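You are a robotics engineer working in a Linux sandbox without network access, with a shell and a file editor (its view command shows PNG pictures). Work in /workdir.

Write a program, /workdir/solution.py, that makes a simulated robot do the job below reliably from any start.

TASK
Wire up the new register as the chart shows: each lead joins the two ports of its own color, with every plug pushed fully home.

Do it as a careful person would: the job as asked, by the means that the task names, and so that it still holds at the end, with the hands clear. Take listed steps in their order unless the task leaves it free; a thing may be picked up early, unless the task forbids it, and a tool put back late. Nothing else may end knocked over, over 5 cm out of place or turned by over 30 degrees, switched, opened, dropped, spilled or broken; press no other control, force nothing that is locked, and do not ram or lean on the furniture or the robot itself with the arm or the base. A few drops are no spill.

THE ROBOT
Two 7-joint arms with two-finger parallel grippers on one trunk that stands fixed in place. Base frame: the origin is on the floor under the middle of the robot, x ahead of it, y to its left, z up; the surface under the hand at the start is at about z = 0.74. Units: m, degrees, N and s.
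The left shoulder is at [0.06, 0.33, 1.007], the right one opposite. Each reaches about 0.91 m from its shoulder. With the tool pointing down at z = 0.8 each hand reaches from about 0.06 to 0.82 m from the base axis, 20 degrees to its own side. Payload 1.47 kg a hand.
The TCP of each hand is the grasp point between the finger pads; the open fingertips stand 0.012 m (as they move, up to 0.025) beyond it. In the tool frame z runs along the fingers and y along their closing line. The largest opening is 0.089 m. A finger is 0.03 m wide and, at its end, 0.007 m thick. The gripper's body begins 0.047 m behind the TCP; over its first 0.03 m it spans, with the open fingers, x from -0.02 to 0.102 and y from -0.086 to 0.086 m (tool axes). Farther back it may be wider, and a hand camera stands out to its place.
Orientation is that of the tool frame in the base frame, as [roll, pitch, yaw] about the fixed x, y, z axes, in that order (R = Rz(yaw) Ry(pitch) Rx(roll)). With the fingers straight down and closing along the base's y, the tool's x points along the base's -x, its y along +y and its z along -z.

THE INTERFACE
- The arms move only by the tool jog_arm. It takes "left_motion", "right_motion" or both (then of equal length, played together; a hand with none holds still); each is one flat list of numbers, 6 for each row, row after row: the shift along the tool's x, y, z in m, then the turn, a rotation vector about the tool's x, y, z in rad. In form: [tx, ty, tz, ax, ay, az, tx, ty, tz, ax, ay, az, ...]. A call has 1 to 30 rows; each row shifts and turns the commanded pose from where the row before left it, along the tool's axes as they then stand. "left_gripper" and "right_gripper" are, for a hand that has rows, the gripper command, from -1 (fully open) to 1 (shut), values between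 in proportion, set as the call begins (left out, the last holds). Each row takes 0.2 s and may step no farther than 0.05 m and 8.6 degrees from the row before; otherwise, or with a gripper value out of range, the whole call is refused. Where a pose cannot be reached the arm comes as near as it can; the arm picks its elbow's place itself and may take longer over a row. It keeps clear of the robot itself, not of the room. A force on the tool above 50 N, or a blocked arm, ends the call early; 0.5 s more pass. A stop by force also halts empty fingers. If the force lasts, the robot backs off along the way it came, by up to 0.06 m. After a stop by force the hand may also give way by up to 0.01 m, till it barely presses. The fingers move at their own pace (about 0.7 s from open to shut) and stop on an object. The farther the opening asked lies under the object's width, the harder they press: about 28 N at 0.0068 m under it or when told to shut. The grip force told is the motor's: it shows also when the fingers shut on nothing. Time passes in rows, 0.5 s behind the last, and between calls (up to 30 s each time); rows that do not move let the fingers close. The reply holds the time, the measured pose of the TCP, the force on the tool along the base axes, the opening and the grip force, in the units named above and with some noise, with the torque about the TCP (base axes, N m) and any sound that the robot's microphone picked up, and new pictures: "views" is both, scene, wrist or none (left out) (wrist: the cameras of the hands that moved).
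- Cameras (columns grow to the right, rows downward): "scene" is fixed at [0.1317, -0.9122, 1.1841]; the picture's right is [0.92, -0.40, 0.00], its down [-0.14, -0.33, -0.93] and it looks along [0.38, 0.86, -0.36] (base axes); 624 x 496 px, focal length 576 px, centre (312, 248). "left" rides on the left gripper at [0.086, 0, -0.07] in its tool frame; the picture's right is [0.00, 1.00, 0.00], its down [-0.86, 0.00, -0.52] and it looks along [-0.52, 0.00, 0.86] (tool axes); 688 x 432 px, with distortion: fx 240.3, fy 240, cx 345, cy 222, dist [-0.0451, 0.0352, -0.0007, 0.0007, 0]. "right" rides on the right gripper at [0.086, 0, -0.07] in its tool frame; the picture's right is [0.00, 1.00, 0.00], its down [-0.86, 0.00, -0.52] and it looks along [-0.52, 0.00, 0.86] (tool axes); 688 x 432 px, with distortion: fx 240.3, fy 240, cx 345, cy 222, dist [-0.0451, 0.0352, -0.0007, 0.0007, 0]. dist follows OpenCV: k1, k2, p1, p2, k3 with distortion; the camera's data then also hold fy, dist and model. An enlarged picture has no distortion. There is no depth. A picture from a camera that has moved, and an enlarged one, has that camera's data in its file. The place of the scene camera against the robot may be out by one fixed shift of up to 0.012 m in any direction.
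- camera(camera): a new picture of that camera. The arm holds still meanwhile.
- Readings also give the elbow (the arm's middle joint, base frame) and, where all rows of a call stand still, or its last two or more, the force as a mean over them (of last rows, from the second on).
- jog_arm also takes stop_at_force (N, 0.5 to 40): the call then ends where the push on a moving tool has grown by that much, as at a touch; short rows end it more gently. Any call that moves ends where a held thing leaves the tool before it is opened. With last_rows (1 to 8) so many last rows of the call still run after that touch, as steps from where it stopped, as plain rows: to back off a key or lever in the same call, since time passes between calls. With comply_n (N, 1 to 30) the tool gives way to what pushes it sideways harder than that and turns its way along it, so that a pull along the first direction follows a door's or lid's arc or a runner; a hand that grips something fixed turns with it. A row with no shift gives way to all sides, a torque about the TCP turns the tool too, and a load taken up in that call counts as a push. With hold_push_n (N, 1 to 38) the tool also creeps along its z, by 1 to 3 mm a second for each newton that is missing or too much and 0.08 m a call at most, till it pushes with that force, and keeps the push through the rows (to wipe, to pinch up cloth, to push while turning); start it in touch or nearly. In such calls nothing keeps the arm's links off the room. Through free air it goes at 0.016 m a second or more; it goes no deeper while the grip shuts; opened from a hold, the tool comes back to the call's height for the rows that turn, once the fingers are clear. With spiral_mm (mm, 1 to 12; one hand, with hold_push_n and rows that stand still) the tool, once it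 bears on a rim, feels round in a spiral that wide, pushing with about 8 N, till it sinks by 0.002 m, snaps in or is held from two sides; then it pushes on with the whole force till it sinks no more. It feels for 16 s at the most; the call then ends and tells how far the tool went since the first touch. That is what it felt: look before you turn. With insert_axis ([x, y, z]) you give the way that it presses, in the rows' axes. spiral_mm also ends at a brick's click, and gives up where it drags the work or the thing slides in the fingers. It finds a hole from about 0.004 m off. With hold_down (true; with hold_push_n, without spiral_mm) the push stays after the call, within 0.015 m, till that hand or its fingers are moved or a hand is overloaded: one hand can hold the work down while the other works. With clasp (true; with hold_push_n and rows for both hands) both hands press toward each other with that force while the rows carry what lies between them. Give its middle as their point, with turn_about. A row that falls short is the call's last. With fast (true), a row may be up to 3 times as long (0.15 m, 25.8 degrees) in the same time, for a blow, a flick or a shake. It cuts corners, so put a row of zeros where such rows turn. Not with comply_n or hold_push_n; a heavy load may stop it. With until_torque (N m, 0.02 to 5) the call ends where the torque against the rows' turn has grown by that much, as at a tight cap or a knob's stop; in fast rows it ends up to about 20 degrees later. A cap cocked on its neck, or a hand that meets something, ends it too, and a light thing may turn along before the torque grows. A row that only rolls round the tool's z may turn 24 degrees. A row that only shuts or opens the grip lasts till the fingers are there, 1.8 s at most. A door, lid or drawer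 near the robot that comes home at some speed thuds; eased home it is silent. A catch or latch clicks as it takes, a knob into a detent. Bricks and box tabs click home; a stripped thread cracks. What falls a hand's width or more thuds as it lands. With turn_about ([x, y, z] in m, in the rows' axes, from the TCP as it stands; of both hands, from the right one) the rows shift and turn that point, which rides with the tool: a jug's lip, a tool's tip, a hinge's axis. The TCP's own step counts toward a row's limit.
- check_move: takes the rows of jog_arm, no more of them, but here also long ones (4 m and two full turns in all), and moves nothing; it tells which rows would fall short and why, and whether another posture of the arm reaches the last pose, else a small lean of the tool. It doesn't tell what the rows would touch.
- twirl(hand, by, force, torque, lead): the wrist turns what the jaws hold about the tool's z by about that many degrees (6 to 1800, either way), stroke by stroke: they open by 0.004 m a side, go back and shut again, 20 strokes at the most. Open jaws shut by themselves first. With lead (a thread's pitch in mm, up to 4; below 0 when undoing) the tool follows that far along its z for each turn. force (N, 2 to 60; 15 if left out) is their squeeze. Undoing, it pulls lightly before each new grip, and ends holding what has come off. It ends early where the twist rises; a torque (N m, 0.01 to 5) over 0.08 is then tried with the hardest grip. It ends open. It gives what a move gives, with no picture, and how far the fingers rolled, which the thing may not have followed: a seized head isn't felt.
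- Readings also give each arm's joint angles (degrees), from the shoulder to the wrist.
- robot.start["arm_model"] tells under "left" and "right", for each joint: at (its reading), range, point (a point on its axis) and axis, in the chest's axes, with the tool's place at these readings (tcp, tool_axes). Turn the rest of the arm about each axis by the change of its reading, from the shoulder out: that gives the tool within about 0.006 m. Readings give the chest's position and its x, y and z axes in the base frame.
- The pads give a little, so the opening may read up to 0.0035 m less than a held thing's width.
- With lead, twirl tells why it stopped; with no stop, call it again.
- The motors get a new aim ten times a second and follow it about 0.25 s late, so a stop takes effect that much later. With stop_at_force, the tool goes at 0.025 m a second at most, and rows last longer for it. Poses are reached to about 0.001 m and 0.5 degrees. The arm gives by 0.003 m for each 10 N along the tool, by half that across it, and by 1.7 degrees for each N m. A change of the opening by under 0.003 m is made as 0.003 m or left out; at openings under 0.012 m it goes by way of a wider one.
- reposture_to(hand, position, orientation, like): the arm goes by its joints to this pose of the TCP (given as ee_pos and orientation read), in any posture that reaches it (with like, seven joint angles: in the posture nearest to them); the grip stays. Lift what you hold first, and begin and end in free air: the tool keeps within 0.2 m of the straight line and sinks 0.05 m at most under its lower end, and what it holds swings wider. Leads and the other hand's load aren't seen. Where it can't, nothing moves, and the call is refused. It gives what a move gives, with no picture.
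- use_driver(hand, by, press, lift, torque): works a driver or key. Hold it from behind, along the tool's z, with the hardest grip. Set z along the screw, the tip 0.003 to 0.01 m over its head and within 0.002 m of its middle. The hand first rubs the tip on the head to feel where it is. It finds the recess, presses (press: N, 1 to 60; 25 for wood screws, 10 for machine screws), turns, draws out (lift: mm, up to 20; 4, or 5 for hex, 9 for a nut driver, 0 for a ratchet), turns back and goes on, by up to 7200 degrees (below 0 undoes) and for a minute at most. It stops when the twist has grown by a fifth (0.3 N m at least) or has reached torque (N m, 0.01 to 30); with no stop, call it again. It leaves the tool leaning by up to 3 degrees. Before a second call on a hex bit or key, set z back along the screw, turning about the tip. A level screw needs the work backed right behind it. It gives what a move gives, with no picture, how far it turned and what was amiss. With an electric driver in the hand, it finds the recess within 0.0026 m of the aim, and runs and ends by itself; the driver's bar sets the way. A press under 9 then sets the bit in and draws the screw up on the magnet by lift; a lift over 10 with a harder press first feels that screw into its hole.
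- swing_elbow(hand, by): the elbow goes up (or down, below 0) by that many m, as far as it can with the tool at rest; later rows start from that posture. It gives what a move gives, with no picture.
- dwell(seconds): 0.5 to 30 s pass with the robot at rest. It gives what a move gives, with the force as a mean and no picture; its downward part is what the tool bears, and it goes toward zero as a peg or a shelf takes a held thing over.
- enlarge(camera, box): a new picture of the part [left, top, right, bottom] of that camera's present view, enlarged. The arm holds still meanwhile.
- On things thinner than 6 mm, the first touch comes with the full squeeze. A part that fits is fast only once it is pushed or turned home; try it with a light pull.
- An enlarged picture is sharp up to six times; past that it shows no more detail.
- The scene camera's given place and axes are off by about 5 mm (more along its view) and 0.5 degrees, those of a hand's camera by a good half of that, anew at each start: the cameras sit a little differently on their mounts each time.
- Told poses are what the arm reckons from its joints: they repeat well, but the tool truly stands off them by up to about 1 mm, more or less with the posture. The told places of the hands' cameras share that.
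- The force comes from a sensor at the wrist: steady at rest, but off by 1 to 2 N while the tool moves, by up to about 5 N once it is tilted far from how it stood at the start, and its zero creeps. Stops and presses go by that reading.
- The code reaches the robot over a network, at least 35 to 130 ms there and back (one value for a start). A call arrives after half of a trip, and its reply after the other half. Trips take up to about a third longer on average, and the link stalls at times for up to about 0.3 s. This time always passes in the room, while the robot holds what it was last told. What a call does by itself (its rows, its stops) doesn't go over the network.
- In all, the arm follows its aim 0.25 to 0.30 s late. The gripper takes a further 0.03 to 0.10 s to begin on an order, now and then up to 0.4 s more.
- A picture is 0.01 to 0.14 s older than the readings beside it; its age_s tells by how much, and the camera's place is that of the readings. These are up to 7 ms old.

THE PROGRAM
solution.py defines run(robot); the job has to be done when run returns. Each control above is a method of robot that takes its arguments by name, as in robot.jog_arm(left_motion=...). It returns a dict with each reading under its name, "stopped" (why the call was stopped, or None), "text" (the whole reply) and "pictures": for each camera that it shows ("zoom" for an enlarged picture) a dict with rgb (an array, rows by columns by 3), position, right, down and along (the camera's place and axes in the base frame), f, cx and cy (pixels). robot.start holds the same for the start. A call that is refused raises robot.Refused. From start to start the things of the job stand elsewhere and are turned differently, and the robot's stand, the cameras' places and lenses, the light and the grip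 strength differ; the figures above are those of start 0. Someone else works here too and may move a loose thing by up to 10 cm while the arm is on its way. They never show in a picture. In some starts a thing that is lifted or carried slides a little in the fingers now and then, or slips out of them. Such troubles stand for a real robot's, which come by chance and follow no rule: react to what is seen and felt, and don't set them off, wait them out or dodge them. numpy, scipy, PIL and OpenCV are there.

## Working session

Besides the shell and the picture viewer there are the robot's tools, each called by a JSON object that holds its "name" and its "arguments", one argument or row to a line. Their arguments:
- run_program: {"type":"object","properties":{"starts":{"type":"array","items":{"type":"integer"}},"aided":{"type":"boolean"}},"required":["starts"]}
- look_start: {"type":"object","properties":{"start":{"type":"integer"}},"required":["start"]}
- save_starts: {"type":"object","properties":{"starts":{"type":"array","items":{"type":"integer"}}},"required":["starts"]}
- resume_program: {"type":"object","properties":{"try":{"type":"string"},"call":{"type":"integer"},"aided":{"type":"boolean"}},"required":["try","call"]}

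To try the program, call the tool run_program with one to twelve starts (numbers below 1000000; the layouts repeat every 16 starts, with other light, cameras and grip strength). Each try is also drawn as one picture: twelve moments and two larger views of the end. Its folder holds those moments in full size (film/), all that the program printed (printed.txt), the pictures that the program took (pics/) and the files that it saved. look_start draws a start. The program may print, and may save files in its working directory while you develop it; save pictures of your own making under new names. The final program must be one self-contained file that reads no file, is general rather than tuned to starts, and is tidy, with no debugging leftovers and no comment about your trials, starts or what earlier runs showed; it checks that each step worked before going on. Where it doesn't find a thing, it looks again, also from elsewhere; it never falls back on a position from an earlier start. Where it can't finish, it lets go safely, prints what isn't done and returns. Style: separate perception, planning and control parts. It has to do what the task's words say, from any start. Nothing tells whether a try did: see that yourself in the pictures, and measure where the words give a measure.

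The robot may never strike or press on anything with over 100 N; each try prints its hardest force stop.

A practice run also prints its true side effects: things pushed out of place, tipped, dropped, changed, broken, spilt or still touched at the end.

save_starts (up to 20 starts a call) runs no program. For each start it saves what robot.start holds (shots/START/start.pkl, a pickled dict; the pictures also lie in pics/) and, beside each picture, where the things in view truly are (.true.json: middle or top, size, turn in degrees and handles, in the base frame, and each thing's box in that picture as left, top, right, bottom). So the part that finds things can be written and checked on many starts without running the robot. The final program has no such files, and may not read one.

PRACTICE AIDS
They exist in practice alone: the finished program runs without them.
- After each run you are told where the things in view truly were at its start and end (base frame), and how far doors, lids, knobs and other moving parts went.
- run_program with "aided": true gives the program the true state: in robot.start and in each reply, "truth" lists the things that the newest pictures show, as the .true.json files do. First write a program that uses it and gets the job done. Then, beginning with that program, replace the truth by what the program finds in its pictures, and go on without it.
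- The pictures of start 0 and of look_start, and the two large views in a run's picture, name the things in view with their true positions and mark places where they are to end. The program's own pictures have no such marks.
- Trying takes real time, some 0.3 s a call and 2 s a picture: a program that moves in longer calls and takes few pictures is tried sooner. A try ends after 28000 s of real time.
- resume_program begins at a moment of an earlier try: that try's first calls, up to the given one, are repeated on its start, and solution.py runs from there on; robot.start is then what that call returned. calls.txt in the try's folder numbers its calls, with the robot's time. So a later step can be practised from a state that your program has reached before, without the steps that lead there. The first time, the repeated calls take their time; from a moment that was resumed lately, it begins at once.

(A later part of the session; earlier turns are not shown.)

```bash
cd /workdir; cat src/30_plugs.py
```

```text
# ----------------------------------------------------------------------------
# Perception: plugs and cables
# ----------------------------------------------------------------------------

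def body_corners(section, inset=0.0):
    halves = np.array([HALF_BODY, section[0] / 2, section[1] / 2]) - inset
    return np.array(list(itertools.product((-1, 1), repeat=3))) * halves


def body_outline(view, pose, section):
    """The silhouette of a plug's rounded body from this view, but for where its collar hides it."""
    corners = body_corners(section, BODY_ROUNDING)
    hull = corners[cv2.convexHull(view.project(pose.apply(corners)).astype(np.float32), returnPoints=False).ravel()]
    sides = list(zip(hull, np.roll(hull, -1, axis=0)))
    outline = Outline([(start, end, (0, 0, 0)) for start, end in sides], BODY_ROUNDING, spacing=0.0007)
    behind = np.linspace(-HALF_BODY, -HALF_BODY - 2 * COLLAR, 30)[:, None] * X
    collar = view.project(pose.apply(behind))
    distance = np.linalg.norm(outline.pixels(view, pose)[0][:, None] - collar, axis=2).min(1)
    return outline.part(distance > 0.0043 * view.focal[0] / view.depth(pose.p))


def body_pixels(view, pose, section, margin):
    """The convex polygon that a plug's body, grown by a margin, takes up in the view."""
    return cv2.convexHull(view.project(pose.apply(body_corners(section, -margin))).astype(np.float32))


class TableMap:
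    """One view laid out on the table, a millimetre a cell, with the places of each colour."""

    CELL = 0.001
    LEVEL = 0.005

    def __init__(self, view, row, ports):
        self.view = view
        self.frame = row @ Pose(np.array([-TABLE_DEPTH - 0.02, -0.6, self.LEVEL]))
        cells = grid(np.arange(0, TABLE_DEPTH + 0.02, self.CELL), np.arange(0, 1.2, self.CELL))
        pixels = view.project(self.frame.apply(cells))
        rgb = sample(view.rgb, pixels)
        brightness = rgb.mean(2)
        self.seen = view.shows(pixels)
        self.grey = np.median(brightness[self.seen]) if self.seen.any() else 1.0
        self.seen &= rgb.max(2) > 0.45 * self.grey
        plain = self.seen & (np.ptp(rgb, axis=2) < 0.2 * brightness)
        filled = np.where(plain, np.maximum(brightness, 0.85 * self.grey), self.grey)
        grey = cv2.medianBlur(np.clip(filled, 1, 255).astype(np.uint8), 61).astype(np.float32)
        self.masks = {colour: mask * self.seen for colour, mask in colour_masks(rgb, grey).items()}
        self.masks["white"][:22] = 0  # the floor
        self.masks["white"][-14:] = 0  # the devices' shiny feet
        self.clutter = np.max(list(self.masks.values()), axis=0)
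        self.others = {colour: np.max([mask for name, mask in self.masks.items() if name != colour], axis=0)
                       for colour in SHAPES}
        self.loose = np.ones(self.seen.shape, np.uint8)
        for port in ports:
            if port.filled:
                shadow = self.cells(port.seat.apply(body_corners((0.018, 0.014), -0.005)))
                cv2.fillConvexPoly(self.loose, cv2.convexHull(shadow.astype(np.int32)), 0)

    def cells(self, points):
        """The map's (column, row) where the view shows these points."""
        rays = points - self.view.origin
        reach = (self.frame.p[2] - self.view.origin[2]) / rays[..., 2:]
        return self.frame.local(self.view.origin + reach * rays)[..., 1::-1] / self.CELL

    def at(self, layer, points):
        cells = self.cells(points)
        return ndimage.map_coordinates(layer, [cells[..., 1], cells[..., 0]], order=0)

    def place_of(self, cell):
        return self.frame.apply(np.r_[cell, 0] * self.CELL)


def nearest_table(tables, point):
    return min(tables, key=lambda table: np.linalg.norm(table.view.origin - point))


def plug_template(width, heading):
    """Weights for a plug's own colour, 2 mm a cell: for it on the body and the tail, against it all round."""
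    cells = Pose(np.zeros(3), turn("z", heading)).local(grid(*[(np.arange(86) - 42.5) * TableMap.CELL] * 2))
    along, across = cells[..., 0], np.abs(cells[..., 1])
    body = (np.abs(along) < HALF_BODY - 0.001) & (across < width / 2 - 0.001)
    tail = (along < -HALF_BODY - 0.003) & (along > -0.040) & (across < 0.0022)
    nose = (along > HALF_BODY + 0.006) & (along < 0.040) & (across < 0.004)
    flank = (np.abs(along) < HALF_BODY + 0.012) & (across > width / 2 + 0.002) & (across < width / 2 + 0.008)
    shoulder = (np.abs(np.abs(along) - HALF_BODY - 0.007) < 0.004) & (across > 0.005) & (across < width / 2 + 0.002)
    inside = body / body.sum() + 0.5 * tail / tail.sum()
    outside = 0.4 * nose / nose.sum() + 0.6 * flank / flank.sum() + 0.5 * shoulder / shoulder.sum()
    return 4 * halved(inside), 4 * halved(outside)


def halved(layer):
    return cv2.resize(layer.astype(np.float32), None, fx=0.5, fy=0.5, interpolation=cv2.INTER_AREA)


HEADINGS = np.arange(0, 360, 8)
TEMPLATES = {shape: [plug_template(shape.width, heading) for heading in HEADINGS] for shape in (FLAT, SQUARE, BARREL)}


def match_plug(table, colour, own, allowed, cell):
    """The score and the pose of the best fit of a plug near this cell of the map."""
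    search, reach = 16, 16 + 43
    window = tuple(slice(index, index + 2 * reach) for index in cell)
    own, allowed = (halved(np.pad(layer, reach)[window]) for layer in (own, allowed))
    scores = np.array([cv2.matchTemplate(allowed, inside, cv2.TM_CCORR) - cv2.matchTemplate(own, outside, cv2.TM_CCORR)
                       for inside, outside in TEMPLATES[SHAPES[colour]]])
    k, *shift = np.unravel_index(np.argmax(scores), scores.shape)
    return scores.max(), Pose(table.place_of(cell + 2 * np.array(shift) - search - 0.5), table.frame.turned(HEADINGS[k]).R)


def plug_candidates(table, colour):
    """Scores and rough poses of what looks like a loose plug of this colour, even if a cable crosses it."""
    own = table.masks[colour] * table.loose
    allowed = np.maximum(own, 0.6 * table.others[colour])
    thick = cv2.GaussianBlur(own, (0, 0), 4.0)
    peaks = np.argwhere((thick == cv2.dilate(thick, np.ones((21, 21)))) & (thick > 0.62))
    peaks = sorted(peaks, key=lambda cell: -thick[tuple(cell)])
    spots = [cell for k, cell in enumerate(peaks) if all(np.linalg.norm(cell - other) > 8 for other in peaks[:k])]
    return [match_plug(table, colour, own, allowed, cell) for cell in spots[:10]]


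def refine_plug(table, colour, rough):
    """Fits the body's silhouette, lying flat and lying on its side. Returns the better plug, or None."""
    view, shade = table.view, colour_shade(table.view, colour)
    scale = view.focal[0] / view.depth(rough.p)
    fits = []
    for on_side in (False,) if SHAPES[colour].is_round else (False, True):
        section = Plug(colour, rough, on_side).section
        rest = rough.at_height(TABLE_Z + section[1] / 2)
        rest = Pose(view.on_plane(view.project(rough.p), rest.p, Z)[0], rough.R)

        def place(values):
            return rest @ Pose(np.r_[values[:2], 0], turn("z", values[2]))

        outline = body_outline(view, rest, section)
        reaches = np.maximum(np.array([0.004, 0.002, 0.001]) * scale, 2)
        values, _ = fit_outline(view, shade, outline, place, (0.004, 0.004, 8), reaches)
        offsets, _ = edge_offsets(shade, *outline.pixels(view, place(values)), reaches[1])
        misfit = np.mean(np.minimum(np.abs(offsets) / scale, 0.002)) + 0.0002 * on_side
        fits.append((misfit, Plug(colour, place(values), on_side, table)))
    misfit, plug = min(fits, key=lambda fit: fit[0])
    return plug if misfit < 0.0014 else None


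def find_plugs(tables, colour, wanted):
    """At most so many loose plugs of one colour: the surest ones, each from the nearest view."""
    sightings = [(score - np.linalg.norm(pose.p - table.view.origin), pose, table)
                 for table in tables for score, pose in plug_candidates(table, colour) if score > 0.9]
    plugs = []
    for _, pose, table in sorted(sightings, key=lambda sighting: -sighting[0]):
        if len(plugs) < wanted and all(lie_apart(pose, table, plug) for plug in plugs):
            plug = refine_plug(table, colour, pose)
            if plug:
                plug.cable = trace_cable(table, colour, plug.pose.ahead(-HALF_BODY - COLLAR))
                plugs.append(plug)
    return plugs


def lie_apart(pose, table, plug):
    """Whether a sighting is another plug than this one. Two views put the same plug a little apart."""
    along, across, _ = np.abs(plug.pose.local(pose.p))
    return along > 0.024 or across > (0.011 if table is plug.table else 0.016)


CABLE_STEP = 0.006


def trace_cable(table, colour, start):
    """Follows a cable backward from a pose on it, also under other cables. Points are CABLE_STEP apart."""
    allowed = np.maximum(table.masks[colour], 0.4 * table.others[colour])
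    points, heading = [start.at_height(TABLE_Z + CABLE / 2).p], start.yaw + 180
    bends, last_seen = np.arange(-40, 41, 4), 1
    while len(points) < min(LEAD_LENGTH / CABLE_STEP, last_seen + 8):
        angles = np.radians(heading + bends)
        ways = np.c_[np.cos(angles), np.sin(angles), np.zeros(len(angles))]
        probes = points[-1] + ways[:, None] * np.linspace(0.003, 0.014, 8)[:, None]
        scores = table.at(allowed, probes).mean(1)
        best = np.argmax(ndimage.gaussian_filter1d(scores, 1.2) - 0.15 * (bends / 40) ** 2)
        if scores[best] < 0.25:
            break
        heading += bends[best]
        points.append(points[-1] + CABLE_STEP * ways[best])
        if table.at(table.masks[colour], points[-1][None])[0] > 0.3:
            last_seen = len(points)
    return np.array(points[:last_seen])


def cable_pose(cable, index):
    """The pose on a traced cable at one of its points, heading for its first."""
    return Pose(cable[index], turn("z", azimuth(cable[max(index - 2, 0)] - cable[index + 2])))


def find_cable(table, colour, spot, reach, angle):
    """The pose on a straight piece of cable that lies within this reach and angle of a pose, or None."""
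    piece = grid(np.linspace(-0.015, 0.015, 16), (-0.0012, 0, 0.0012))
    poses = [spot @ Pose(across * Y, turn("z", degrees))
             for across in np.arange(-reach, reach + 1e-6, 0.001) for degrees in np.arange(-angle, angle + 1, 4)]
    scores = table.at(table.masks[colour], np.array([pose.apply(piece) for pose in poses])).mean((1, 2))
    best = np.flatnonzero(scores > scores.max() - 0.02)
    return poses[best[len(best) // 2]] if scores.max() > 0.6 else None


def hidden_plugs(tables, colour, known):
    """Plugs at those ends of the longest piece of a lead's cable that lie at none of the known points."""
    traces = [(np.zeros((0, 3)), None)]
    for table in tables:
        cells = np.argwhere(ndimage.binary_erosion(table.masks[colour] * table.loose > 0.6))
        for cell in cells[::len(cells) // 5 + 1]:
            seed = find_cable(table, colour, Pose(table.place_of(cell)), 0, 88)
            if seed:
                halves = trace_cable(table, colour, seed), trace_cable(table, colour, seed.turned(180))
                traces.append((np.vstack([halves[0][::-1], halves[1][1:]]), table))
    cable, table = max(traces, key=lambda trace: len(trace[0]))
    ends = [Plug(colour, cable_pose(way, 4).ahead(0.026), False, table, way[4:], True)
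            for way in (cable, cable[::-1]) if len(cable) > 15]
    gaps = [min((np.linalg.norm((end.pose.p - point)[:2]) for point in known), default=1) for end in ends]
    return [ends[k] for k in np.argsort(gaps)[::-1] if gaps[k] > 0.04]


def loose_plugs(tables, ports):
    """The plugs that are still to be plugged in."""
    plugs = []
    for colour in SHAPES:
        own = [port for port in ports if port.colour == colour]
        wanted = sum(not port.filled for port in own)
        found = find_plugs(tables, colour, wanted) if wanted else []
        if wanted and not found:
            found = hidden_plugs(tables, colour, [port.seat.p for port in own if port.filled])[:wanted]
        plugs += found
    return plugs


def holds_plug(tables, port):
    """Whether the nearest view shows a plug of the port's colour in it."""
    table = nearest_table(tables, port.pose.p)
    back = grid(np.linspace(-0.013, -0.003, 6), np.linspace(-0.003, 0.003, 4), SHAPES[port.colour].height / 2)
    rgb = sample(table.view.rgb, table.view.project(port.seat.apply(back)))
    return colour_masks(rgb, table.grey)[port.colour].mean() > 0.3


def crowding(plug, points):
    """The share of these points at which something other than the plug's own body shows."""
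    table, points = plug.table, points.reshape(-1, 3)
    body = body_pixels(table.view, plug.pose, plug.section, 0.002)
    on_body = np.array([cv2.pointPolygonTest(body, tuple(pixel), False) >= 0 for pixel in table.view.project(points)])
    return np.mean(np.where(on_body, table.at(table.others[plug.colour], points), table.at(table.clutter, points)) > 0.5)


def measure_held_plug(view, colour, expected):
    """The pose of the plug between the fingers, which may have slid from the expected one; or None."""
    shape, shade = SHAPES[colour], colour_shade(view, colour)

    def place(values):
        along, across, widening, lengthening = values
        return expected @ Pose(np.array([along, across, 0]), np.diag([1 + lengthening, 1 + widening, 1]))

    outline, ends = (body_outline(view, expected, (shape.width, shape.height)) for _ in range(2))
    ends.part(np.abs(ends.tangents[:, 1]) > 0.7)
    ends.part(np.abs(ends.points[:, 1]) > 0.003)
    trials = [(along, 0, 0, 0) for along in np.arange(-0.009, 0.0091, 0.0005)]
    start = best_placement(view, shade, ends, place, trials, 3)
    values, found = fit_outline(view, shade, outline, place, (0.004, 0.0005, 0.05, 0.01), (4, 3, 2), start)
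    return place(values * (1, 1, 0, 0)) if found.mean() > 0.4 else None
```

```bash
cd /workdir; cat src/40_plan.py
```

```text
# ----------------------------------------------------------------------------
# Planning: poses and paths of the hand
# ----------------------------------------------------------------------------

DOWN = np.diag([-1.0, 1.0, -1.0])   # fingers down, the camera behind them
HOVER = 0.065                       # the height of the last look and of carrying
LANE = 0.10                         # this far from the devices the hand can turn freely
STAND_OFF = 0.030                   # how far before its seat a plug is lined up
DRAW = 0.05                         # how far a plug is pulled out by its cable before it is lifted
GRIP_SETBACK = 0.005                # the fingers' middle behind that of the body
SPARE_OPENING = 0.010


def camera_pose(place, heading, tilt):
    """The tool's pose that puts its camera at this place. A tilt above zero lets it look farther ahead."""
    R = turn("z", heading) @ turn("y", -tilt) @ DOWN
    return Pose(np.asarray(place) - R @ CAMERA_PLACE, R)


def overview_pose(row, side, shift=(0.0, 0.0)):
    """The pose from which a hand sees its half of the table, with its wrist in the middle of its range."""
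    place = row.apply([shift[0] - 0.135, OUTWARD[side] * (0.24 + shift[1]), 0.36])
    return camera_pose(place, row.yaw + 180, -16)


def parking_pose(side):
    return Pose(SHOULDERS[side] + (0.26, 0.17 * OUTWARD[side], 0), turn("z", 180) @ DOWN)


def hand_points(opening):
    """The hand's outermost points, in the tool's frame; the first four are the fingers' ends."""
    finger, knuckle = opening / 2 + FINGER_THICKNESS, 0.054 + 0.36 * opening
    corners = [(0.015, finger, FINGER_END), (-0.015, finger, FINGER_END), (0.02, knuckle, -0.045),
               (-0.02, knuckle, -0.045), (-0.02, knuckle, -0.075), (0.02, knuckle, -0.075), (-0.038, 0.04, -0.077),
               (-0.053, 0.03, -0.083), (-0.053, 0.03, -0.12), (0.11, 0.03, -0.06), (0.11, 0.03, -0.11)]
    return np.array([(x, sign * y, z) for x, y, z in corners for sign in (1, -1)])


def is_clear(row, tool, opening):
    """Whether the hand keeps off the devices and their feet."""
    depth, _, height = row.local(tool.apply(hand_points(opening))).T
    in_device = [(depth > back - 0.005) & (height < top + 0.003) for back, top in DEVICE_STEPS]
    return not np.any(in_device) and np.all(depth[:4] < -0.014)


def resting_on_table(tool, opening, rise):
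    """This pose, raised or lowered till the hand's lowest point is so far over the table."""
    return tool.moved((TABLE_Z + rise - tool.apply(hand_points(opening))[:, 2].min()) * Z)


def in_lane(row, tool, distance=LANE):
    """This pose, drawn back from the devices to at least that distance."""
    return tool.moved(-max(row.local(tool.p)[0] + distance, 0) * row.R[:, 0])


def swing(start, end, degrees):
    """Poses from start to end that turn the way round that is nearest to so many degrees."""
    degrees += wrap(end.yaw - start.yaw - degrees)
    count = int(abs(degrees) // 90) + 1
    shares = np.arange(1, count + 1) / count
    return [Pose(start.p + share * (end.p - start.p), end.turned((share - 1) * degrees).R) for share in shares]


@dataclass
class Grip:
    """Where and how the hand takes a plug or its cable. The x of `spot` runs toward the plug's tip."""
    spot: Pose
    width: float
    tilt: float = 0.0           # the hand leans back by this much
    is_reversed: bool = False   # the camera is on the tip's side
    rise: float = 0.0005        # of the fingers' ends over the table
    cost: float = 0.0

    @property
    def is_on_cable(self):
        return self.width == CABLE

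    @property
    def opening(self):
        return self.width + SPARE_OPENING + 0.002 * self.is_on_cable

    @property
    def tool(self):
        R = self.spot.R @ turn("z", 180 * self.is_reversed) @ turn("y", -self.tilt) @ DOWN
        return resting_on_table(Pose(self.spot.p - (FINGER_END - 0.004) * R[:, 2], R), self.opening, self.rise)


@dataclass
class Job:
    """One plug's way to `target`: the seat of its port or, if there is no port, a better place on the table."""
    plug: Plug
    grip: Grip
    target: Pose
    carrying_turn: float
    port: Port = None
    pivot: np.ndarray = None    # the lead's other plug, if that lies loose beside this one
    side: str = None
    reaching_turn: float = 0.0  # of the hand, from the overview to the grip
    cost: float = 0.0

    def end_pose(self, held):
        """Where the tool carries the plug to, given the plug's pose in its frame."""
        if self.port:
            return self.target.ahead(-STAND_OFF) @ held.inverse()
        return resting_on_table(self.target @ held.inverse(), self.grip.opening - 0.004, self.grip.rise / 4 + 0.002)

    def approach_path(self, row, start):
        """From high over the table to the hover over the grip."""
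        hover = self.grip.tool.moved(HOVER * Z)
        return swing(start, in_lane(row, hover.moved(0.04 * Z), 0.14), self.reaching_turn) + [hover]

    def lifting_path(self, start):
        """From the grip to the height of carrying. A cable is first pulled back, to get its plug free."""
        if not self.grip.is_on_cable:
            return [start.moved(HOVER * Z)]
        drawn = start.moved(0.01 * Z - DRAW * self.grip.spot.R[:, 0])
        return [start.moved(0.008 * Z), drawn, drawn.moved((HOVER - 0.025) * Z)]

    def carrying_path(self, row, lifted, end):
        """Over the other leads and down. A loop is first turned as a whole, so that its other plug stays put."""
        above = end.at_height(max(lifted.p[2], end.p[2]))
        first, last = in_lane(row, lifted), in_lane(row, above)
        turned = last
        if self.pivot is not None:
            place = self.pivot + turn("z", self.carrying_turn) @ (lifted.p - self.pivot)
            turned = in_lane(row, Pose(place, last.R))
        return [first, *swing(first, turned, self.carrying_turn), last, above, end]

    def whole_path(self, row, start):
        """The whole way, with some turn and push to spare at the grip and at the target."""
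        tool = self.grip.tool
        lifting, end = self.lifting_path(tool), self.end_pose(tool.inverse() @ self.plug.pose)
        beyond = end.moved((STAND_OFF + 0.015) * self.target.R[:, 0]) if self.port else end
        return [*self.approach_path(row, start), tool.turned(4 * np.sign(self.reaching_turn)), *lifting,
                *self.carrying_path(row, lifting[-1], end), beyond.turned(4 * np.sign(self.reaching_turn + self.carrying_turn))]


# ----------------------------------------------------------------------------
# Planning: grips and places
# ----------------------------------------------------------------------------

ROLL = 52               # a plug that is laid down at this lean falls off its side
BLOCKED = 2.0           # a grip that costs this much for what lies in its way is not tried


def obstruction(plug, grip):
    """The cost of what lies where the fingers come down, and across what they are to grip."""
    along = np.arange(-FINGER_HALF_WIDTH, FINGER_HALF_WIDTH + 0.004, 0.002)
    beside = np.arange(max(grip.width / 2 + 0.002, 0.006), grip.opening / 2 + FINGER_THICKNESS, 0.0015)
    spot = grip.spot.at_height(TABLE_Z)
    top = grid(along, np.linspace(-0.3, 0.3, 4) * grip.width, CABLE if grip.is_on_cable else plug.section[1])
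    across = np.mean(plug.table.at(plug.table.others[plug.colour], spot.apply(top)) > 0.5)
    return 6 * crowding(plug, spot.apply(grid(along, np.r_[beside, -beside], CABLE / 2))) + 25 * across


def body_grip(plug, **style):
    return Grip(plug.pose.ahead(-GRIP_SETBACK), SHAPES[plug.colour].width, **style)


def usable(row, plug, grips):
    """Those of the grips that the hand has room for, with the cost of what lies in their way."""
    for grip in grips:
        poses = Job(plug, grip, None, 0).lifting_path(grip.tool) + [grip.tool.moved(rise * Z) for rise in (0, 0.03, HOVER)]
        if all(is_clear(row, pose, grip.opening) for pose in poses) and (cost := obstruction(plug, grip)) < BLOCKED:
            yield replace(grip, cost=grip.cost + cost)


def inserting_grips(plug):
    return [] if plug.is_hidden else [body_grip(plug, tilt=5), body_grip(plug, tilt=13, cost=0.4)]


def rolling_grips(plug):
    return [body_grip(plug, is_reversed=is_reversed, rise=0.008) for is_reversed in (False, True)]


def moving_grips(row, plug):
    """Grips on the body, and on the cable wherever that lies on the table."""
    grips = [] if plug.is_hidden else [body_grip(plug)]
    for index in (4, 6, 8, 11, 14, 18, 22, 27, 32):
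        if index + 2 < len(plug.cable) and row.local(plug.cable[index])[0] > 0.015 - TABLE_DEPTH:
            grips.append(Grip(cable_pose(plug.cable, index), CABLE, rise=-0.0015, cost=0.2 + 0.04 * index))
    return grips + [replace(grip, is_reversed=True, cost=grip.cost + 0.2) for grip in grips]


def mate_of(thing, things):
    return next((other for other in things if other.colour == thing.colour and other is not thing), None)


def port_side(port, ports):
    """1 for the left one of a colour's two ports, -1 for the right one."""
    return 1 if port.pose.p[1] > mate_of(port, ports).pose.p[1] else -1


def end_side(plug, plugs):
    """1 if the plug is the left end of its lead's loop, looking the way that it points, else -1."""
    def leftness(end, other):
        headings = np.unwrap(azimuth(np.diff(end.cable, axis=0)), period=360)
        bend = np.clip((headings[-1] - headings[0]) / 150, -1, 1) if len(headings) else 0
        return bend - (np.clip(end.pose.local(other.pose.p)[1] / 0.03, -1, 1) if other else 0)

    mate = mate_of(plug, plugs)
    return 1 if leftness(plug, mate) > (leftness(mate, plug) if mate else 0) else -1


def port_for(plug, plugs, ports):
    """The plug's port: the one that is left, or the one on its own side of the loop."""
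    free = [port for port in ports if port.colour == plug.colour and not port.filled]
    return max(free, key=lambda port: port_side(port, ports) * end_side(plug, plugs))


def turn_into(port, ports, pose):
    """The turn that lines a plug up with its port and leaves the lead in a plain loop."""
    bias = 45 * port_side(port, ports)
    return -(wrap(pose.yaw - port.pose.yaw - bias) + bias)


def strain(side, tool, turned):
    """How near a pose, turned so far from the overview, is to the arm's limits; from 1 on it is beyond them."""
    reach = tool.p - 0.25 * tool.R[:, 2] - SHOULDERS[side]
    wrist = abs(azimuth(reach) - 12 * OUTWARD[side] - turned)
    return max(0, (wrist - 165) / 75, (np.linalg.norm(reach[:2]) - 0.60) / 0.15)


def with_hands(row, job):
    """A job as either hand could do it, the easiest way first, but for what is plainly out of reach."""
    start = job.grip.tool
    end = job.end_pose(start.inverse() @ job.plug.pose)
    nearest, jobs = wrap(start.yaw - row.yaw), []
    for side, turned in itertools.product(SIDES, (nearest, nearest - np.copysign(360, nearest))):
        effort = max(strain(side, start, turned), strain(side, end, turned + job.carrying_turn))
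        if effort < 1 and is_clear(row, end, job.grip.opening):
            jobs.append(replace(job, side=side, reaching_turn=turned, cost=effort + abs(turned) / 1000))
    return sorted(jobs, key=lambda job: job.cost)


def resting_places(row, plug, port, ports, tables):
    """Free places near a plug, from which a hand could plug it in: (that job, the turn to get there)."""
    anchor, whole_turn = mate_of(port, ports), turn_into(port, ports, plug.pose)
    around = grid(np.arange(-0.04, 0.036, 0.004), np.arange(-0.028, 0.0281, 0.004))
    _, across, height = row.local(plug.pose.p)
    places = []
    for x, y in itertools.product(np.arange(-0.24, -0.089, 0.025), across + np.arange(-0.15, 0.151, 0.03)):
        spot = row.apply([x, y, height])
        table, distance = nearest_table(tables, spot), np.linalg.norm(spot - plug.pose.p)
        if anchor.filled and np.linalg.norm(spot - anchor.pose.p) > 0.7 * LEAD_LENGTH:
            continue
        for turned in np.array([0, 0.4, 0.7, 1]) * whole_turn:
            pose = Pose(spot, plug.pose.turned(turned).R)
            if distance > 0.03 or abs(turned) > 30 or plug.on_side:
                clutter = table.at(table.others[plug.colour], pose.apply(around)).mean()
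                places.append((12 * clutter + 5 * distance + abs(turned) / 300 + 5 * max(0, x + 0.125), pose, turned))
    ranked = []
    for cost, pose, turned in sorted(places, key=lambda place: place[0])[:100]:
        moved = replace(plug, pose=pose)
        for job in with_hands(row, Job(moved, body_grip(moved, tilt=5), port.seat, whole_turn - turned, port))[:1]:
            ranked.append((cost + job.cost, job, turned))
    return [(job, turned) for _, job, turned in sorted(ranked, key=lambda entry: entry[0])]


# ----------------------------------------------------------------------------
# Planning: what to do next
# ----------------------------------------------------------------------------

class Planner:
    """Chooses jobs, and remembers what went wrong. `is_possible` tells whether an arm can follow a job's path."""

    MOVING_COST = 1.3

    def __init__(self, row, ports, is_possible):
        self.row, self.ports, self.is_possible = row, ports, is_possible
        self.failed, self.on_their_sides = [], []
        self.detours, self.rolls = Counter(), Counter()

    def note(self, job, setback):
        if setback:
            self.failed.append(job)
        if isinstance(setback, LiesOnItsSide):
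            self.on_their_sides.append(job.plug)
        elif job.plug.on_side:
            self.rolls[job.plug.colour] += 1
        if setback or not job.port:
            self.detours[job.plug.colour] += 1

    def urgency_cost(self, plug, plugs):
        """A lead that is begun is finished first; then come those near the devices, before others cover them."""
        is_begun = any(port.filled for port in self.ports if port.colour == plug.colour)
        distance = np.mean([-self.row.local(other.pose.p)[0] for other in plugs if other.colour == plug.colour])
        return (0 if is_begun else 2 + 20 * distance) + 0.6 * max(0, self.detours[plug.colour] - 2)

    def crossing_cost(self, plug, plugs, port):
        """Taking a plug past its loose mate would flip the loop, and roll that plug over."""
        mate = mate_of(plug, plugs)
        return 3 * ramp(port_side(port, self.ports) * (mate.pose.p[1] - port.pose.p[1]), -0.06, 0.02) if mate else 0

    def failure_cost(self, grip):
        return sum(1.2 for old in self.failed
                   if old.grip.width == grip.width and np.linalg.norm(old.grip.spot.p - grip.spot.p) < 0.012)

    def inserting_options(self, plug, plugs, port):
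        mate = mate_of(plug, plugs)
        pivot = mate.pose.p if mate and np.linalg.norm(mate.pose.p - plug.pose.p) < 0.12 else None
        for grip in usable(self.row, plug, inserting_grips(plug)):
            for job in with_hands(self.row, Job(plug, grip, port.seat, turn_into(port, self.ports, plug.pose), port, pivot)):
                failures = sum(old.port is port and old.side == job.side for old in self.failed)
                yield grip.cost + self.failure_cost(grip) + job.cost + 0.2 * failures, [job]

    def moving_options(self, plug, port, tables):
        @functools.cache
        def places():
            reachable = (place for place in resting_places(self.row, plug, port, self.ports, tables)[:12]
                         if self.is_possible(place[0]))
            return list(itertools.islice(reachable, 3))

        def jobs(grip):
            roll = ROLL * port_side(port, self.ports) * (-1) ** self.rolls[plug.colour] if plug.on_side else 0
            for following, turned in places():
                target = following.plug.pose @ Pose(np.zeros(3), turn("x", roll))
                yield from with_hands(self.row, Job(plug, grip, target, turned))[:2]

        for grip in usable(self.row, plug, rolling_grips(plug) if plug.on_side else moving_grips(self.row, plug)):
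            yield self.MOVING_COST + grip.cost + self.failure_cost(grip) * (not plug.on_side), jobs(grip)

    def choose(self, plugs, tables):
        """The next job, or None."""
        options = []
        for plug in plugs:
            plug.on_side = any(old.colour == plug.colour and np.linalg.norm(old.pose.p - plug.pose.p) < 0.012
                               for old in self.on_their_sides)
            port = port_for(plug, plugs, self.ports)
            own = [*self.moving_options(plug, port, tables)]
            if not plug.on_side:
                own += self.inserting_options(plug, plugs, port)
            base = self.urgency_cost(plug, plugs) + self.crossing_cost(plug, plugs, port)
            options += [(base + cost, jobs) for cost, jobs in own]
        jobs = itertools.chain.from_iterable(jobs for _, jobs in sorted(options, key=lambda option: option[0]))
        return next(filter(self.is_possible, jobs), None)
```

```bash
cd /workdir; cat src/50_control.py; cat dev/debug.py; cat dev/show.sh
```

```text
# ----------------------------------------------------------------------------
# Control: the arms
# ----------------------------------------------------------------------------

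def rows_along(path):
    return [np.r_[start.local(end.p), start.turn_to(end)] for start, end in zip(path, path[1:])]


def motions(rows):
    """The arguments for these rows of each hand, filled up to one length."""
    count = max(map(len, rows.values()))
    return {f"{side}_motion": np.vstack([*own, np.zeros((count - len(own), 6))]).ravel().tolist()
            for side, own in rows.items()}


class Arms:
    """Both arms, with the latest readings."""

    def __init__(self, robot):
        self.robot, self.readings = robot, robot.start
        self.arm = {side: Arm(self, side) for side in SIDES}

    def jog(self, rows, opening=None, **options):
        """Plays rows, given by side. Returns whether they all ran."""
        grippers = {} if opening is None else {f"{side}_gripper": 1 - 2 * opening[side] / FULL_OPENING for side in opening}
        for first in range(0, max(map(len, rows.values())), 30):
            part = {side: own[first:first + 30] for side, own in rows.items()}
            self.readings = self.robot.jog_arm(**motions(part), **grippers, **options)
            if self.readings["stopped"]:
                return False
        return True

    def follow(self, paths, opening=None, **options):
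        rows = {side: rows_along(subdivide([self.arm[side].pose, *path], 0.046, 8.2)) for side, path in paths.items()}
        return self.jog(rows, opening, **options)

    def can_follow(self, paths):
        rows = {side: rows_along([self.arm[side].pose, *path]) for side, path in paths.items()}
        try:
            return "fall short" not in self.robot.check_move(**motions(rows))["text"]
        except self.robot.Refused:
            return False


class Arm:
    """One arm, with its gripper and its camera."""

    def __init__(self, arms, side):
        self.arms, self.side = arms, side
        self.lens, self.lens_pose = View(arms.readings["pictures"][side]), self.pose
        self.shift, self.gains = np.zeros(3), np.ones(3)
        self.wrist_sense = np.sign(arms.readings["arm_model"][side]["axis"][-1][2])
        self.easy_posture = None

    def read(self, name):
        return np.array(self.arms.readings[f"{self.side}_{name}"], float)

    @property
    def pose(self):
        return Pose(self.read("ee_pos"), turn("xyz", self.read("orientation")))

    @property
    def force(self):
        return self.read("wrist_force")

    @property
    def width(self):
        return float(self.read("gripper_width"))

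    @property
    def heard_snap(self):
        return "snap" in self.arms.readings.get("heard", "")

    @property
    def unwinding(self):
        """The turn about the vertical that brings the wrist to the middle of its range."""
        return -self.wrist_sense * self.read("joint angles")[-1]

    def follow(self, path, opening=None, **options):
        return self.arms.follow({self.side: path}, None if opening is None else {self.side: opening}, **options)

    def feel_along(self, path, force):
        """Follows a path till a force of this size stops the hand and stays. Returns whether it got to the end."""
        rest, width = self.force, self.width
        poses = subdivide([self.pose, *path], 0.045, 8)[1:]
        for _ in range(4):
            if self.follow(poses, stop_at_force=force):
                return True
            gaps = [np.dot(self.pose.gap_to(pose), (1, 0.002)) for pose in poses]
            if np.linalg.norm(self.force - rest) > 0.5 * force or self.width < width - 0.002 or gaps[-1] < 0.006:
                break
            poses = poses[min(np.argmin(gaps) + 1, len(poses) - 1):]
        return False

    def nudge(self, shift, rotation=np.zeros(3), **options):
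        """Moves the arm's aim by one small step, given in the base's axes."""
        R = self.pose.R
        return self.arms.jog({self.side: [np.r_[shift @ R, rotation @ R]]}, **options)

    def set_opening(self, opening):
        self.arms.jog({self.side: [np.zeros(6)] * 2}, {self.side: opening})

    def view(self, picture):
        return View(picture, self.shift, self.gains)

    def picture(self):
        return self.arms.robot.camera(camera=self.side)["pictures"][self.side]

    def enlarged(self, points):
        """An enlarged picture that takes in these points."""
        pixels = self.lens.project(self.lens_pose.apply(self.pose.local(points.reshape(-1, 3))))
        pixels = np.clip(pixels, 0, self.lens.rgb.shape[1::-1])
        box = np.r_[np.floor(pixels.min(0)), np.ceil(pixels.max(0))].astype(int).tolist()
        return self.arms.robot.enlarge(camera=self.side, box=box)["pictures"]["zoom"]


# ----------------------------------------------------------------------------
# Control: looking
# ----------------------------------------------------------------------------

WIDE_OPEN = {side: FULL_OPENING for side in SIDES}


def calibrate(arms):
    """Finds each camera's colour cast and true place from its open fingers, seen against the table."""
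    pending = set(SIDES)
    for x, y in ((0.30, 0.22), (0.24, 0.12), (0.36, 0.32), (0.28, 0.40)):
        arms.follow({side: [camera_pose((x, y * OUTWARD[side], TABLE_Z + 0.34), 0, -12)] for side in SIDES}, WIDE_OPEN)
        for arm in [arms.arm[side] for side in SIDES if side in pending]:
            picture = arm.enlarged(arm.pose.apply([(0.045, 0.07, 0.03), (-0.025, -0.06, 0.0), (0.045, -0.07, 0.03),
                                                   (-0.025, 0.06, 0.0)]))
            shift = camera_shift(picture, arm.pose, arm.width)
            if shift is not None:
                arm.shift, arm.gains = shift, colour_gains(picture)
                pending.remove(arm.side)
        if not pending:
            return


def survey(arms):
    """Looks at the devices' fronts from more and more places till all ports are found. Returns them and their row."""
    views, found = [], None
    for x, left, right in ((0.30, 0.22, -0.32), (0.36, 0.05, -0.48), (0.36, 0.36, -0.14), (0.26, 0.14, -0.24)):
        places = {"left": (x, left, TABLE_Z + 0.31), "right": (x, right, TABLE_Z + 0.31)}
        arms.follow({side: [camera_pose(place, 0, 20)] for side, place in places.items()})
        views += [arm.view(arm.picture()) for arm in arms.arm.values()]
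        found = find_ports(views)
        if found and len(found[0]) == 2 * len(SHAPES):
            break
    return found


def look_over_table(arms, row, ports, shift):
    """Brings both hands to their overviews, in their usual postures, and maps the table."""
    goals = {side: overview_pose(row, side, shift) for side in SIDES}
    paths = {}
    for side, arm in arms.arm.items():
        drawn_back = in_lane(row, arm.pose.at_height(max(arm.pose.p[2], TABLE_Z + 0.13)), 0.14)
        paths[side] = [drawn_back, *swing(drawn_back, goals[side], arm.unwinding)]
    arms.follow(paths, WIDE_OPEN)
    for side, arm in arms.arm.items():
        joints = arm.read("joint angles")
        distance, degrees = arm.pose.gap_to(goals[side])
        if arm.easy_posture is None:
            arm.easy_posture = joints
        if distance > 0.02 or degrees > 8 or np.abs(joints - arm.easy_posture).max() > 80:
            orientation = Rotation.from_matrix(goals[side].R).as_euler("xyz", degrees=True)
            try:
                arms.readings = arms.robot.reposture_to(hand=side, position=goals[side].p.tolist(),
                                                        orientation=orientation.tolist(), like=arm.easy_posture.tolist())
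            except arms.robot.Refused:
                arm.follow([goals[side]])
    return [TableMap(arm.view(arm.picture()), row, ports) for arm in arms.arm.values()]


def look_at_grip(arm, row, ports, job):
    """The job, with its plug and its grip as the hand that hovers over them sees them."""
    plug, grip = job.plug, job.grip
    table = TableMap(arm.view(arm.enlarged(grip.spot.apply(grid((-0.05, 0.05), (-0.045, 0.045))))), row, ports)
    if grip.is_on_cable:
        spot = find_cable(table, plug.colour, grip.spot, 0.018, 28)
        seen = spot and replace(plug, pose=spot @ grip.spot.inverse() @ plug.pose, table=table)
    else:
        near = [seen for seen in find_plugs([table], plug.colour, 2) if np.all(np.less(seen.pose.gap_to(plug.pose), (0.02, 25)))]
        seen = min(near, key=lambda seen: seen.pose.gap_to(plug.pose), default=None)
        spot = seen and body_grip(seen).spot
    if not seen:
        raise Setback("it is no longer where it lay")
    grip = replace(grip, spot=spot)
    in_the_way = obstruction(seen, grip)
    if in_the_way > 1.5 * BLOCKED or not is_clear(row, grip.tool.moved(-0.003 * row.R[:, 0]), grip.opening):
        raise Setback("there is no room for the fingers")
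    if in_the_way > 0.25 and not grip.is_on_cable:
        grip.rise = max(grip.rise, CABLE + 0.0005)
    return replace(job, plug=seen, grip=grip)


def look_at_port(arm, port, held):
    """Measures the port and the plug that is held before it. Returns the plug's pose in the tool's frame."""
    expected = arm.pose @ held
    area = np.vstack([expected.apply(body_corners((0.024, 0.02), -0.005)), port.pose.apply([(0, 0, 0.02)])])
    view = arm.view(arm.enlarged(area))
    plug = measure_held_plug(view, port.colour, expected)
    port.pose = measure_port(view, port, SHAPES[port.colour].width) or port.pose
    return arm.pose.inverse() @ plug if plug else held


# ----------------------------------------------------------------------------
# Control: picking up, laying down and plugging in
# ----------------------------------------------------------------------------

TOUCH = 4.0             # ends a descent
SNAG = 6.0              # ends a carry
RIM_PUSH = 15.0         # a plug that has not begun to slide in by then stands on the rim
HARDEST_PUSH = 40.0
GIVE = np.array([0.0004, 0.00025, 0.00025])  # of the arm, in m per N: along a push and across it


def other_side(side):
    return SIDES[1 - SIDES.index(side)]


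def hover(arms, row, job):
    """Brings the hand over the grip, while the other hand makes way."""
    arm, idle = arms.arm[job.side], other_side(job.side)
    path = job.approach_path(row, arm.pose)
    arms.follow({job.side: path, idle: [parking_pose(idle)]}, {job.side: job.grip.opening})
    if arm.pose.gap_to(path[-1])[0] > 0.01:
        raise Setback("the hand did not get over it")


def take_hold(arm, job):
    """Comes down, shuts the fingers and checks by their width what they hold. Returns its pose in the tool's frame."""
    plug, grip, shape = job.plug, job.grip, SHAPES[job.plug.colour]
    arm.follow([grip.tool.moved(0.035 * Z)])
    if not arm.feel_along([grip.tool], TOUCH) and not grip.is_on_cable:
        arm.nudge(0.0005 * Z)
    if arm.pose.p[2] - replace(grip, rise=0).tool.p[2] > (0.003 if grip.is_on_cable else plug.section[1] - 0.004):
        raise Setback("a finger came down on something")
    arm.set_opening(0)
    if job.port and not shape.is_round and abs(arm.width - shape.height) < 0.001:
        raise LiesOnItsSide("the plug lies on its side")
    if grip.is_on_cable:
        is_held = 0.001 < arm.width < CABLE + 0.002
    else:
        is_held = abs(arm.width - shape.width) < 0.001 if job.port else arm.width > shape.height - 0.002
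    if not is_held:
        raise Setback("the fingers did not get a clean hold")
    planned = grip.tool.inverse() @ plug.pose
    return Pose((arm.pose.inverse() @ plug.pose).p * (1, 0, 1), planned.R) if job.port else planned


def carry(arm, row, job, held):
    width, end = arm.width, job.end_pose(held)
    if arm.feel_along(job.lifting_path(arm.pose), SNAG):
        arm.feel_along(job.carrying_path(row, arm.pose, end), SNAG)
    if arm.width < width - 0.002:
        raise Setback("it slipped out of the fingers")
    if arm.pose.gap_to(end)[0] > 0.01:
        raise Setback("it was held back on the way")


def let_go(arm):
    """Opens the fingers a little and draws them straight off."""
    arm.set_opening(arm.width + SPARE_OPENING)
    arm.feel_along([arm.pose.moved(-0.035 * arm.pose.R[:, 2])], 2 * SNAG)


def lay_down(arm, row):
    """Lowers what the hand holds to the table, well before the devices."""
    arm.feel_along([in_lane(row, arm.pose, 0.11)], SNAG)
    arm.feel_along([resting_on_table(arm.pose, arm.width + SPARE_OPENING, 0.005)], TOUCH)


def tip_in_port(arm, port, held):
    """Where the held plug's tip is, in the port's frame, and the turn that would line the plug up."""
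    plug = arm.pose @ held
    tip = port.pose.local(plug.ahead(HALF_BODY + SHAPES[port.colour].tip).p)
    return tip, plug.R @ plug.turn_to(port.pose)


def line_up(arm, port, held):
    """Brings the tip to just before the hole in ever shorter steps, each of which takes out the last one's miss."""
    for gap in (0.007, 0.003):
        arm.follow([port.seat.ahead(-SHAPES[port.colour].tip - gap) @ held.inverse()], stop_at_force=TOUCH)


def push_home(arm, port, held):
    """Pushes step by step, giving way sideways. Returns whether the plug snapped in."""
    rest, touched = arm.force, None
    for _ in range(45):
        tip, rotation = tip_in_port(arm, port, held)
        force = (arm.force - rest) @ port.pose.R
        if touched is None and -force[0] > 2.5:
            touched = tip[0]
        if -force[0] > HARDEST_PUSH or -force[0] > RIM_PUSH and tip[0] < touched + 0.001:
            break
        if tip[0] > SHAPES[port.colour].tip + 0.005:
            break
        step = -0.7 * tip if touched is None else 0.00012 * force
        step[0] = 0.0015 if touched is None else 0.002
        arm.nudge(port.pose.R @ step, 0.5 * rotation)
        if arm.heard_snap:
            arm.nudge(0.002 * port.pose.R[:, 0])
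            unload(arm, rest)
            return True
    unload(arm, rest)
    return False


def unload(arm, rest):
    """Takes the arm's aim back till the hand hardly presses."""
    for _ in range(4):
        force = arm.force - rest
        if np.linalg.norm(force) < 4:
            return
        arm.nudge(GIVE * force)


def feel_home(arm, port):
    """Feels round the rim in a spiral and pushes. Returns whether the plug snapped in."""
    axis = (port.pose.R[:, 0] @ arm.pose.R).tolist()
    arm.arms.jog({arm.side: [np.zeros(6)] * 10}, hold_push_n=25, spiral_mm=4, insert_axis=axis)
    return arm.heard_snap


def plug_in(arm, port, held):
    for attempt in range(3):
        held = look_at_port(arm, port, held)
        line_up(arm, port, held)
        if feel_home(arm, port) if attempt else push_home(arm, port, held):
            port.filled = True
            return
        arm.follow([port.seat.ahead(-STAND_OFF) @ held.inverse()])
    raise Setback("the plug did not go in")


def do_job(arms, row, ports, job):
    arm = arms.arm[job.side]
    hover(arms, row, job)
    job = look_at_grip(arm, row, ports, job)
    try:
        held = take_hold(arm, job)
        try:
            carry(arm, row, job, held)
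            if job.port:
                plug_in(arm, job.port, held)
        except Setback:
            if arm.width > 0.001:
                lay_down(arm, row)
            raise
    finally:
        let_go(arm)


# ----------------------------------------------------------------------------
# The whole job
# ----------------------------------------------------------------------------

MOST_ROUNDS = 45
OTHER_OVERVIEWS = ((0.0, 0.0), (-0.05, -0.10), (0.02, 0.12), (-0.09, 0.04))


def wire_up(arms, row, ports):
    """Plugs in lead after lead, till the pictures show a plug in every port or nothing more can be done."""
    def is_possible(job):
        idle = other_side(job.side)
        return arms.can_follow({job.side: job.whole_path(row, arms.arm[job.side].pose), idle: [parking_pose(idle)]})

    planner, fruitless = Planner(row, ports, is_possible), 0
    for _ in range(MOST_ROUNDS):
        tables = look_over_table(arms, row, ports, OTHER_OVERVIEWS[fruitless])
        if all(port.filled for port in ports):
            return
        job = planner.choose(loose_plugs(tables, ports), tables)
        fruitless = 0 if job else fruitless + 1
        if fruitless == len(OTHER_OVERVIEWS):
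            return
        if job:
            try:
                do_job(arms, row, ports, job)
                planner.note(job, None)
            except Setback as setback:
                print(f"{job.plug.colour} lead: {setback}; looking again.")
                planner.note(job, setback)


def run(robot):
    arms = Arms(robot)
    calibrate(arms)
    ports, row = survey(arms) or ([], None)
    ports = [port for port in ports if mate_of(port, ports)]
    if ports:
        wire_up(arms, row, ports)
    undone = [colour for colour in SHAPES if sum(port.filled for port in ports if port.colour == colour) < 2]
    print(f"Not done: the {', '.join(undone)} lead(s)." if undone else "All leads are plugged in.")


# ======================= DEBUG WRAPPER (development only) =======================
import pickle, time, traceback
def LOG(*a):
    with open('log.txt', 'a') as f: print(*a, file=f)
def _r(v, n=1, k=1): return np.round(np.asarray(v, float) * k, n).tolist()
def _ps(p): return 'None' if p is None else f"{_r(p.p, 1, 1000)} {_r(Rotation.from_matrix(p.R).as_euler('xyz', degrees=True))}"
class _Robot:
    def __init__(s, r): s.r, s.start, s.Refused, s.n, s.clock = r, r.start, r.Refused, 0, 0
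    def __getattr__(s, name):
        def call(**kw):
            t0 = time.time()
            try: out = getattr(s.r, name)(**kw)
            except s.r.Refused as e:
                LOG('   REFUSED', name, e); raise
            s.n += 1; s.clock = out.get('clock', s.clock)
            opts = {k: (round(v, 3) if isinstance(v, float) else v) for k, v in kw.items() if 'motion' not in k}
            if name == 'check_move': LOG(f'   #{s.n} check', out['text'][:170].replace('\n', ' | '), f'{time.time()-t0:.1f}s')
            elif name in ('camera', 'enlarge'): LOG(f'   #{s.n} {name}', opts, [p['rgb'].shape for p in out['pictures'].values()])
            else:
                sides = [c for c in SIDES if c + '_motion' in kw or kw.get('hand') == c]
                rows = len(kw.get(sides[0] + '_motion', [])) // 6
                LOG(f'   #{s.n} t{s.clock} {name[:3]}{rows}', *(f"{c[0].upper()} {_r(out[c+'_ee_pos'],1,1000)} {_r(out[c+'_orientation'])} F{_r(out[c+'_wrist_force'])} w{out[c+'_gripper_width']*1000:.1f}" + (f" q{_r(out[c+'_joint angles'],0)}" if rows != 1 else '') for c in sides), opts or '', out.get('heard', ''), out['stopped'] or '')
            return out
        return call
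_DUMP = []
def _trace(name, show, dump=None):
    f = globals()[name]
    def g(*a, **k):
        t0 = time.process_time()
        try: out = f(*a, **k)
        except Setback as e:
            LOG(f'{name}: SETBACK {e}'); raise
        LOG(f'{name}:', show(out, *a), f'({time.process_time()-t0:.1f}s)')
        if dump: _DUMP.append((name, _R.n, dump(out, *a))); pickle.dump(_DUMP, open('dump.pkl', 'wb'))
        return out
    globals()[name] = g
def _pp(p): return (p.pose.p, p.pose.R)
def _pl(p): return f"{p.colour}{_r(p.pose.p[:2],0,1000)}h{p.pose.yaw:.0f}{'SIDE' if p.on_side else ''}{'HIDDEN' if p.is_hidden else ''}"
def _job(j): return 'None' if j is None else f"{j.side} {_pl(j.plug)} {'CABLE' if j.grip.is_on_cable else 'body'}{_r(j.grip.spot.p[:2],0,1000)} t{j.grip.tilt:.0f}{' rev' if j.grip.is_reversed else ''} c{j.grip.cost:.2f} -> {'PORT' if j.port else 'REST'} {_r(j.target.p[:2],0,1000)} turns {j.reaching_turn:.0f} {j.carrying_turn:.0f} cost {j.cost:.2f}"
_trace('camera_shift', lambda o, *a: None if o is None else _r(o, 1, 1000))
_trace('survey', lambda o, a: None if o is None else (_ps(o[1]), [(p.colour, _r(p.pose.p[:2], 1, 1000)) for p in o[0]]),
       lambda o, a: dict(row=(o[1].p, o[1].R), ports=[(p.colour, *_pp(p)) for p in o[0]], cal={c: (m.shift, m.gains) for c, m in a.arm.items()}))
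_trace('loose_plugs', lambda o, t, ports: ' '.join(map(_pl, o)) + ' filled ' + ' '.join(f'{p.colour[0]}{int(p.filled)}{int(holds_plug(t, p))}' for p in ports if p.filled or holds_plug(t, p)),
       lambda o, t, ports: dict(filled=[p.filled for p in ports], plugs=[(p.colour, *_pp(p), p.on_side, p.cable) for p in o]))
choose_job = Planner.choose; _trace('choose_job', lambda o, *a: _job(o)); Planner.choose = choose_job
_trace('look_at_grip', lambda o, arm, row, ports, j: _pl(o.plug) + f' obs {obstruction(o.plug, o.grip):.2f} moved ' + _ps(j.grip.spot.inverse() @ o.grip.spot))
_trace('take_hold', lambda o, arm, j: f'w {arm.width} z {arm.pose.p[2]} ' + _ps(o))
_trace('measure_held_plug', lambda o, v, c, e: _ps(o and e.inverse() @ o), lambda o, v, c, e: dict(colour=c, expected=(e.p, e.R), out=o and (o.p, o.R)))
_trace('measure_port', lambda o, v, p, g: _ps(o and p.pose.inverse() @ o) + ' at ' + _ps(o), lambda o, v, p, g: dict(colour=p.colour, port=_pp(p), out=o and (o.p, o.R)))
_trace('push_home', lambda o, arm, port, held, *a: f'{o} {port.colour} tip {_r(tip_in_port(arm, port, held)[0], 1, 1000)}')
_trace('feel_home', lambda o, *a: o)
_trace('do_job', lambda o, *a: 'OK')
_run = run
def run(robot):
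    global _R
    _R = _Robot(robot)
    try: _run(_R)
    except Exception:
        LOG(traceback.format_exc()); print(traceback.format_exc()[-600:])
    print('clock', _R.clock, 'calls', _R.n)
#!/bin/bash
# show.sh run : the main lines of a log
grep -E "^(choose_job|look_at_grip|take_hold|measure_|push_home|feel_home|do_job|Trace|  File|[A-Za-z]*Error|NOTE)|stopped|REFUSED|fall short|rep" /workdir/runs/$1/log.txt | sed -e 's/Grip(tilt=//; s/lean=//; s/is_reversed=//; s/the force on the tool changed by as much as was asked.*/FORCE/; s/ ([0-9.]*s)$//' | cut -c1-${2:-200}
```

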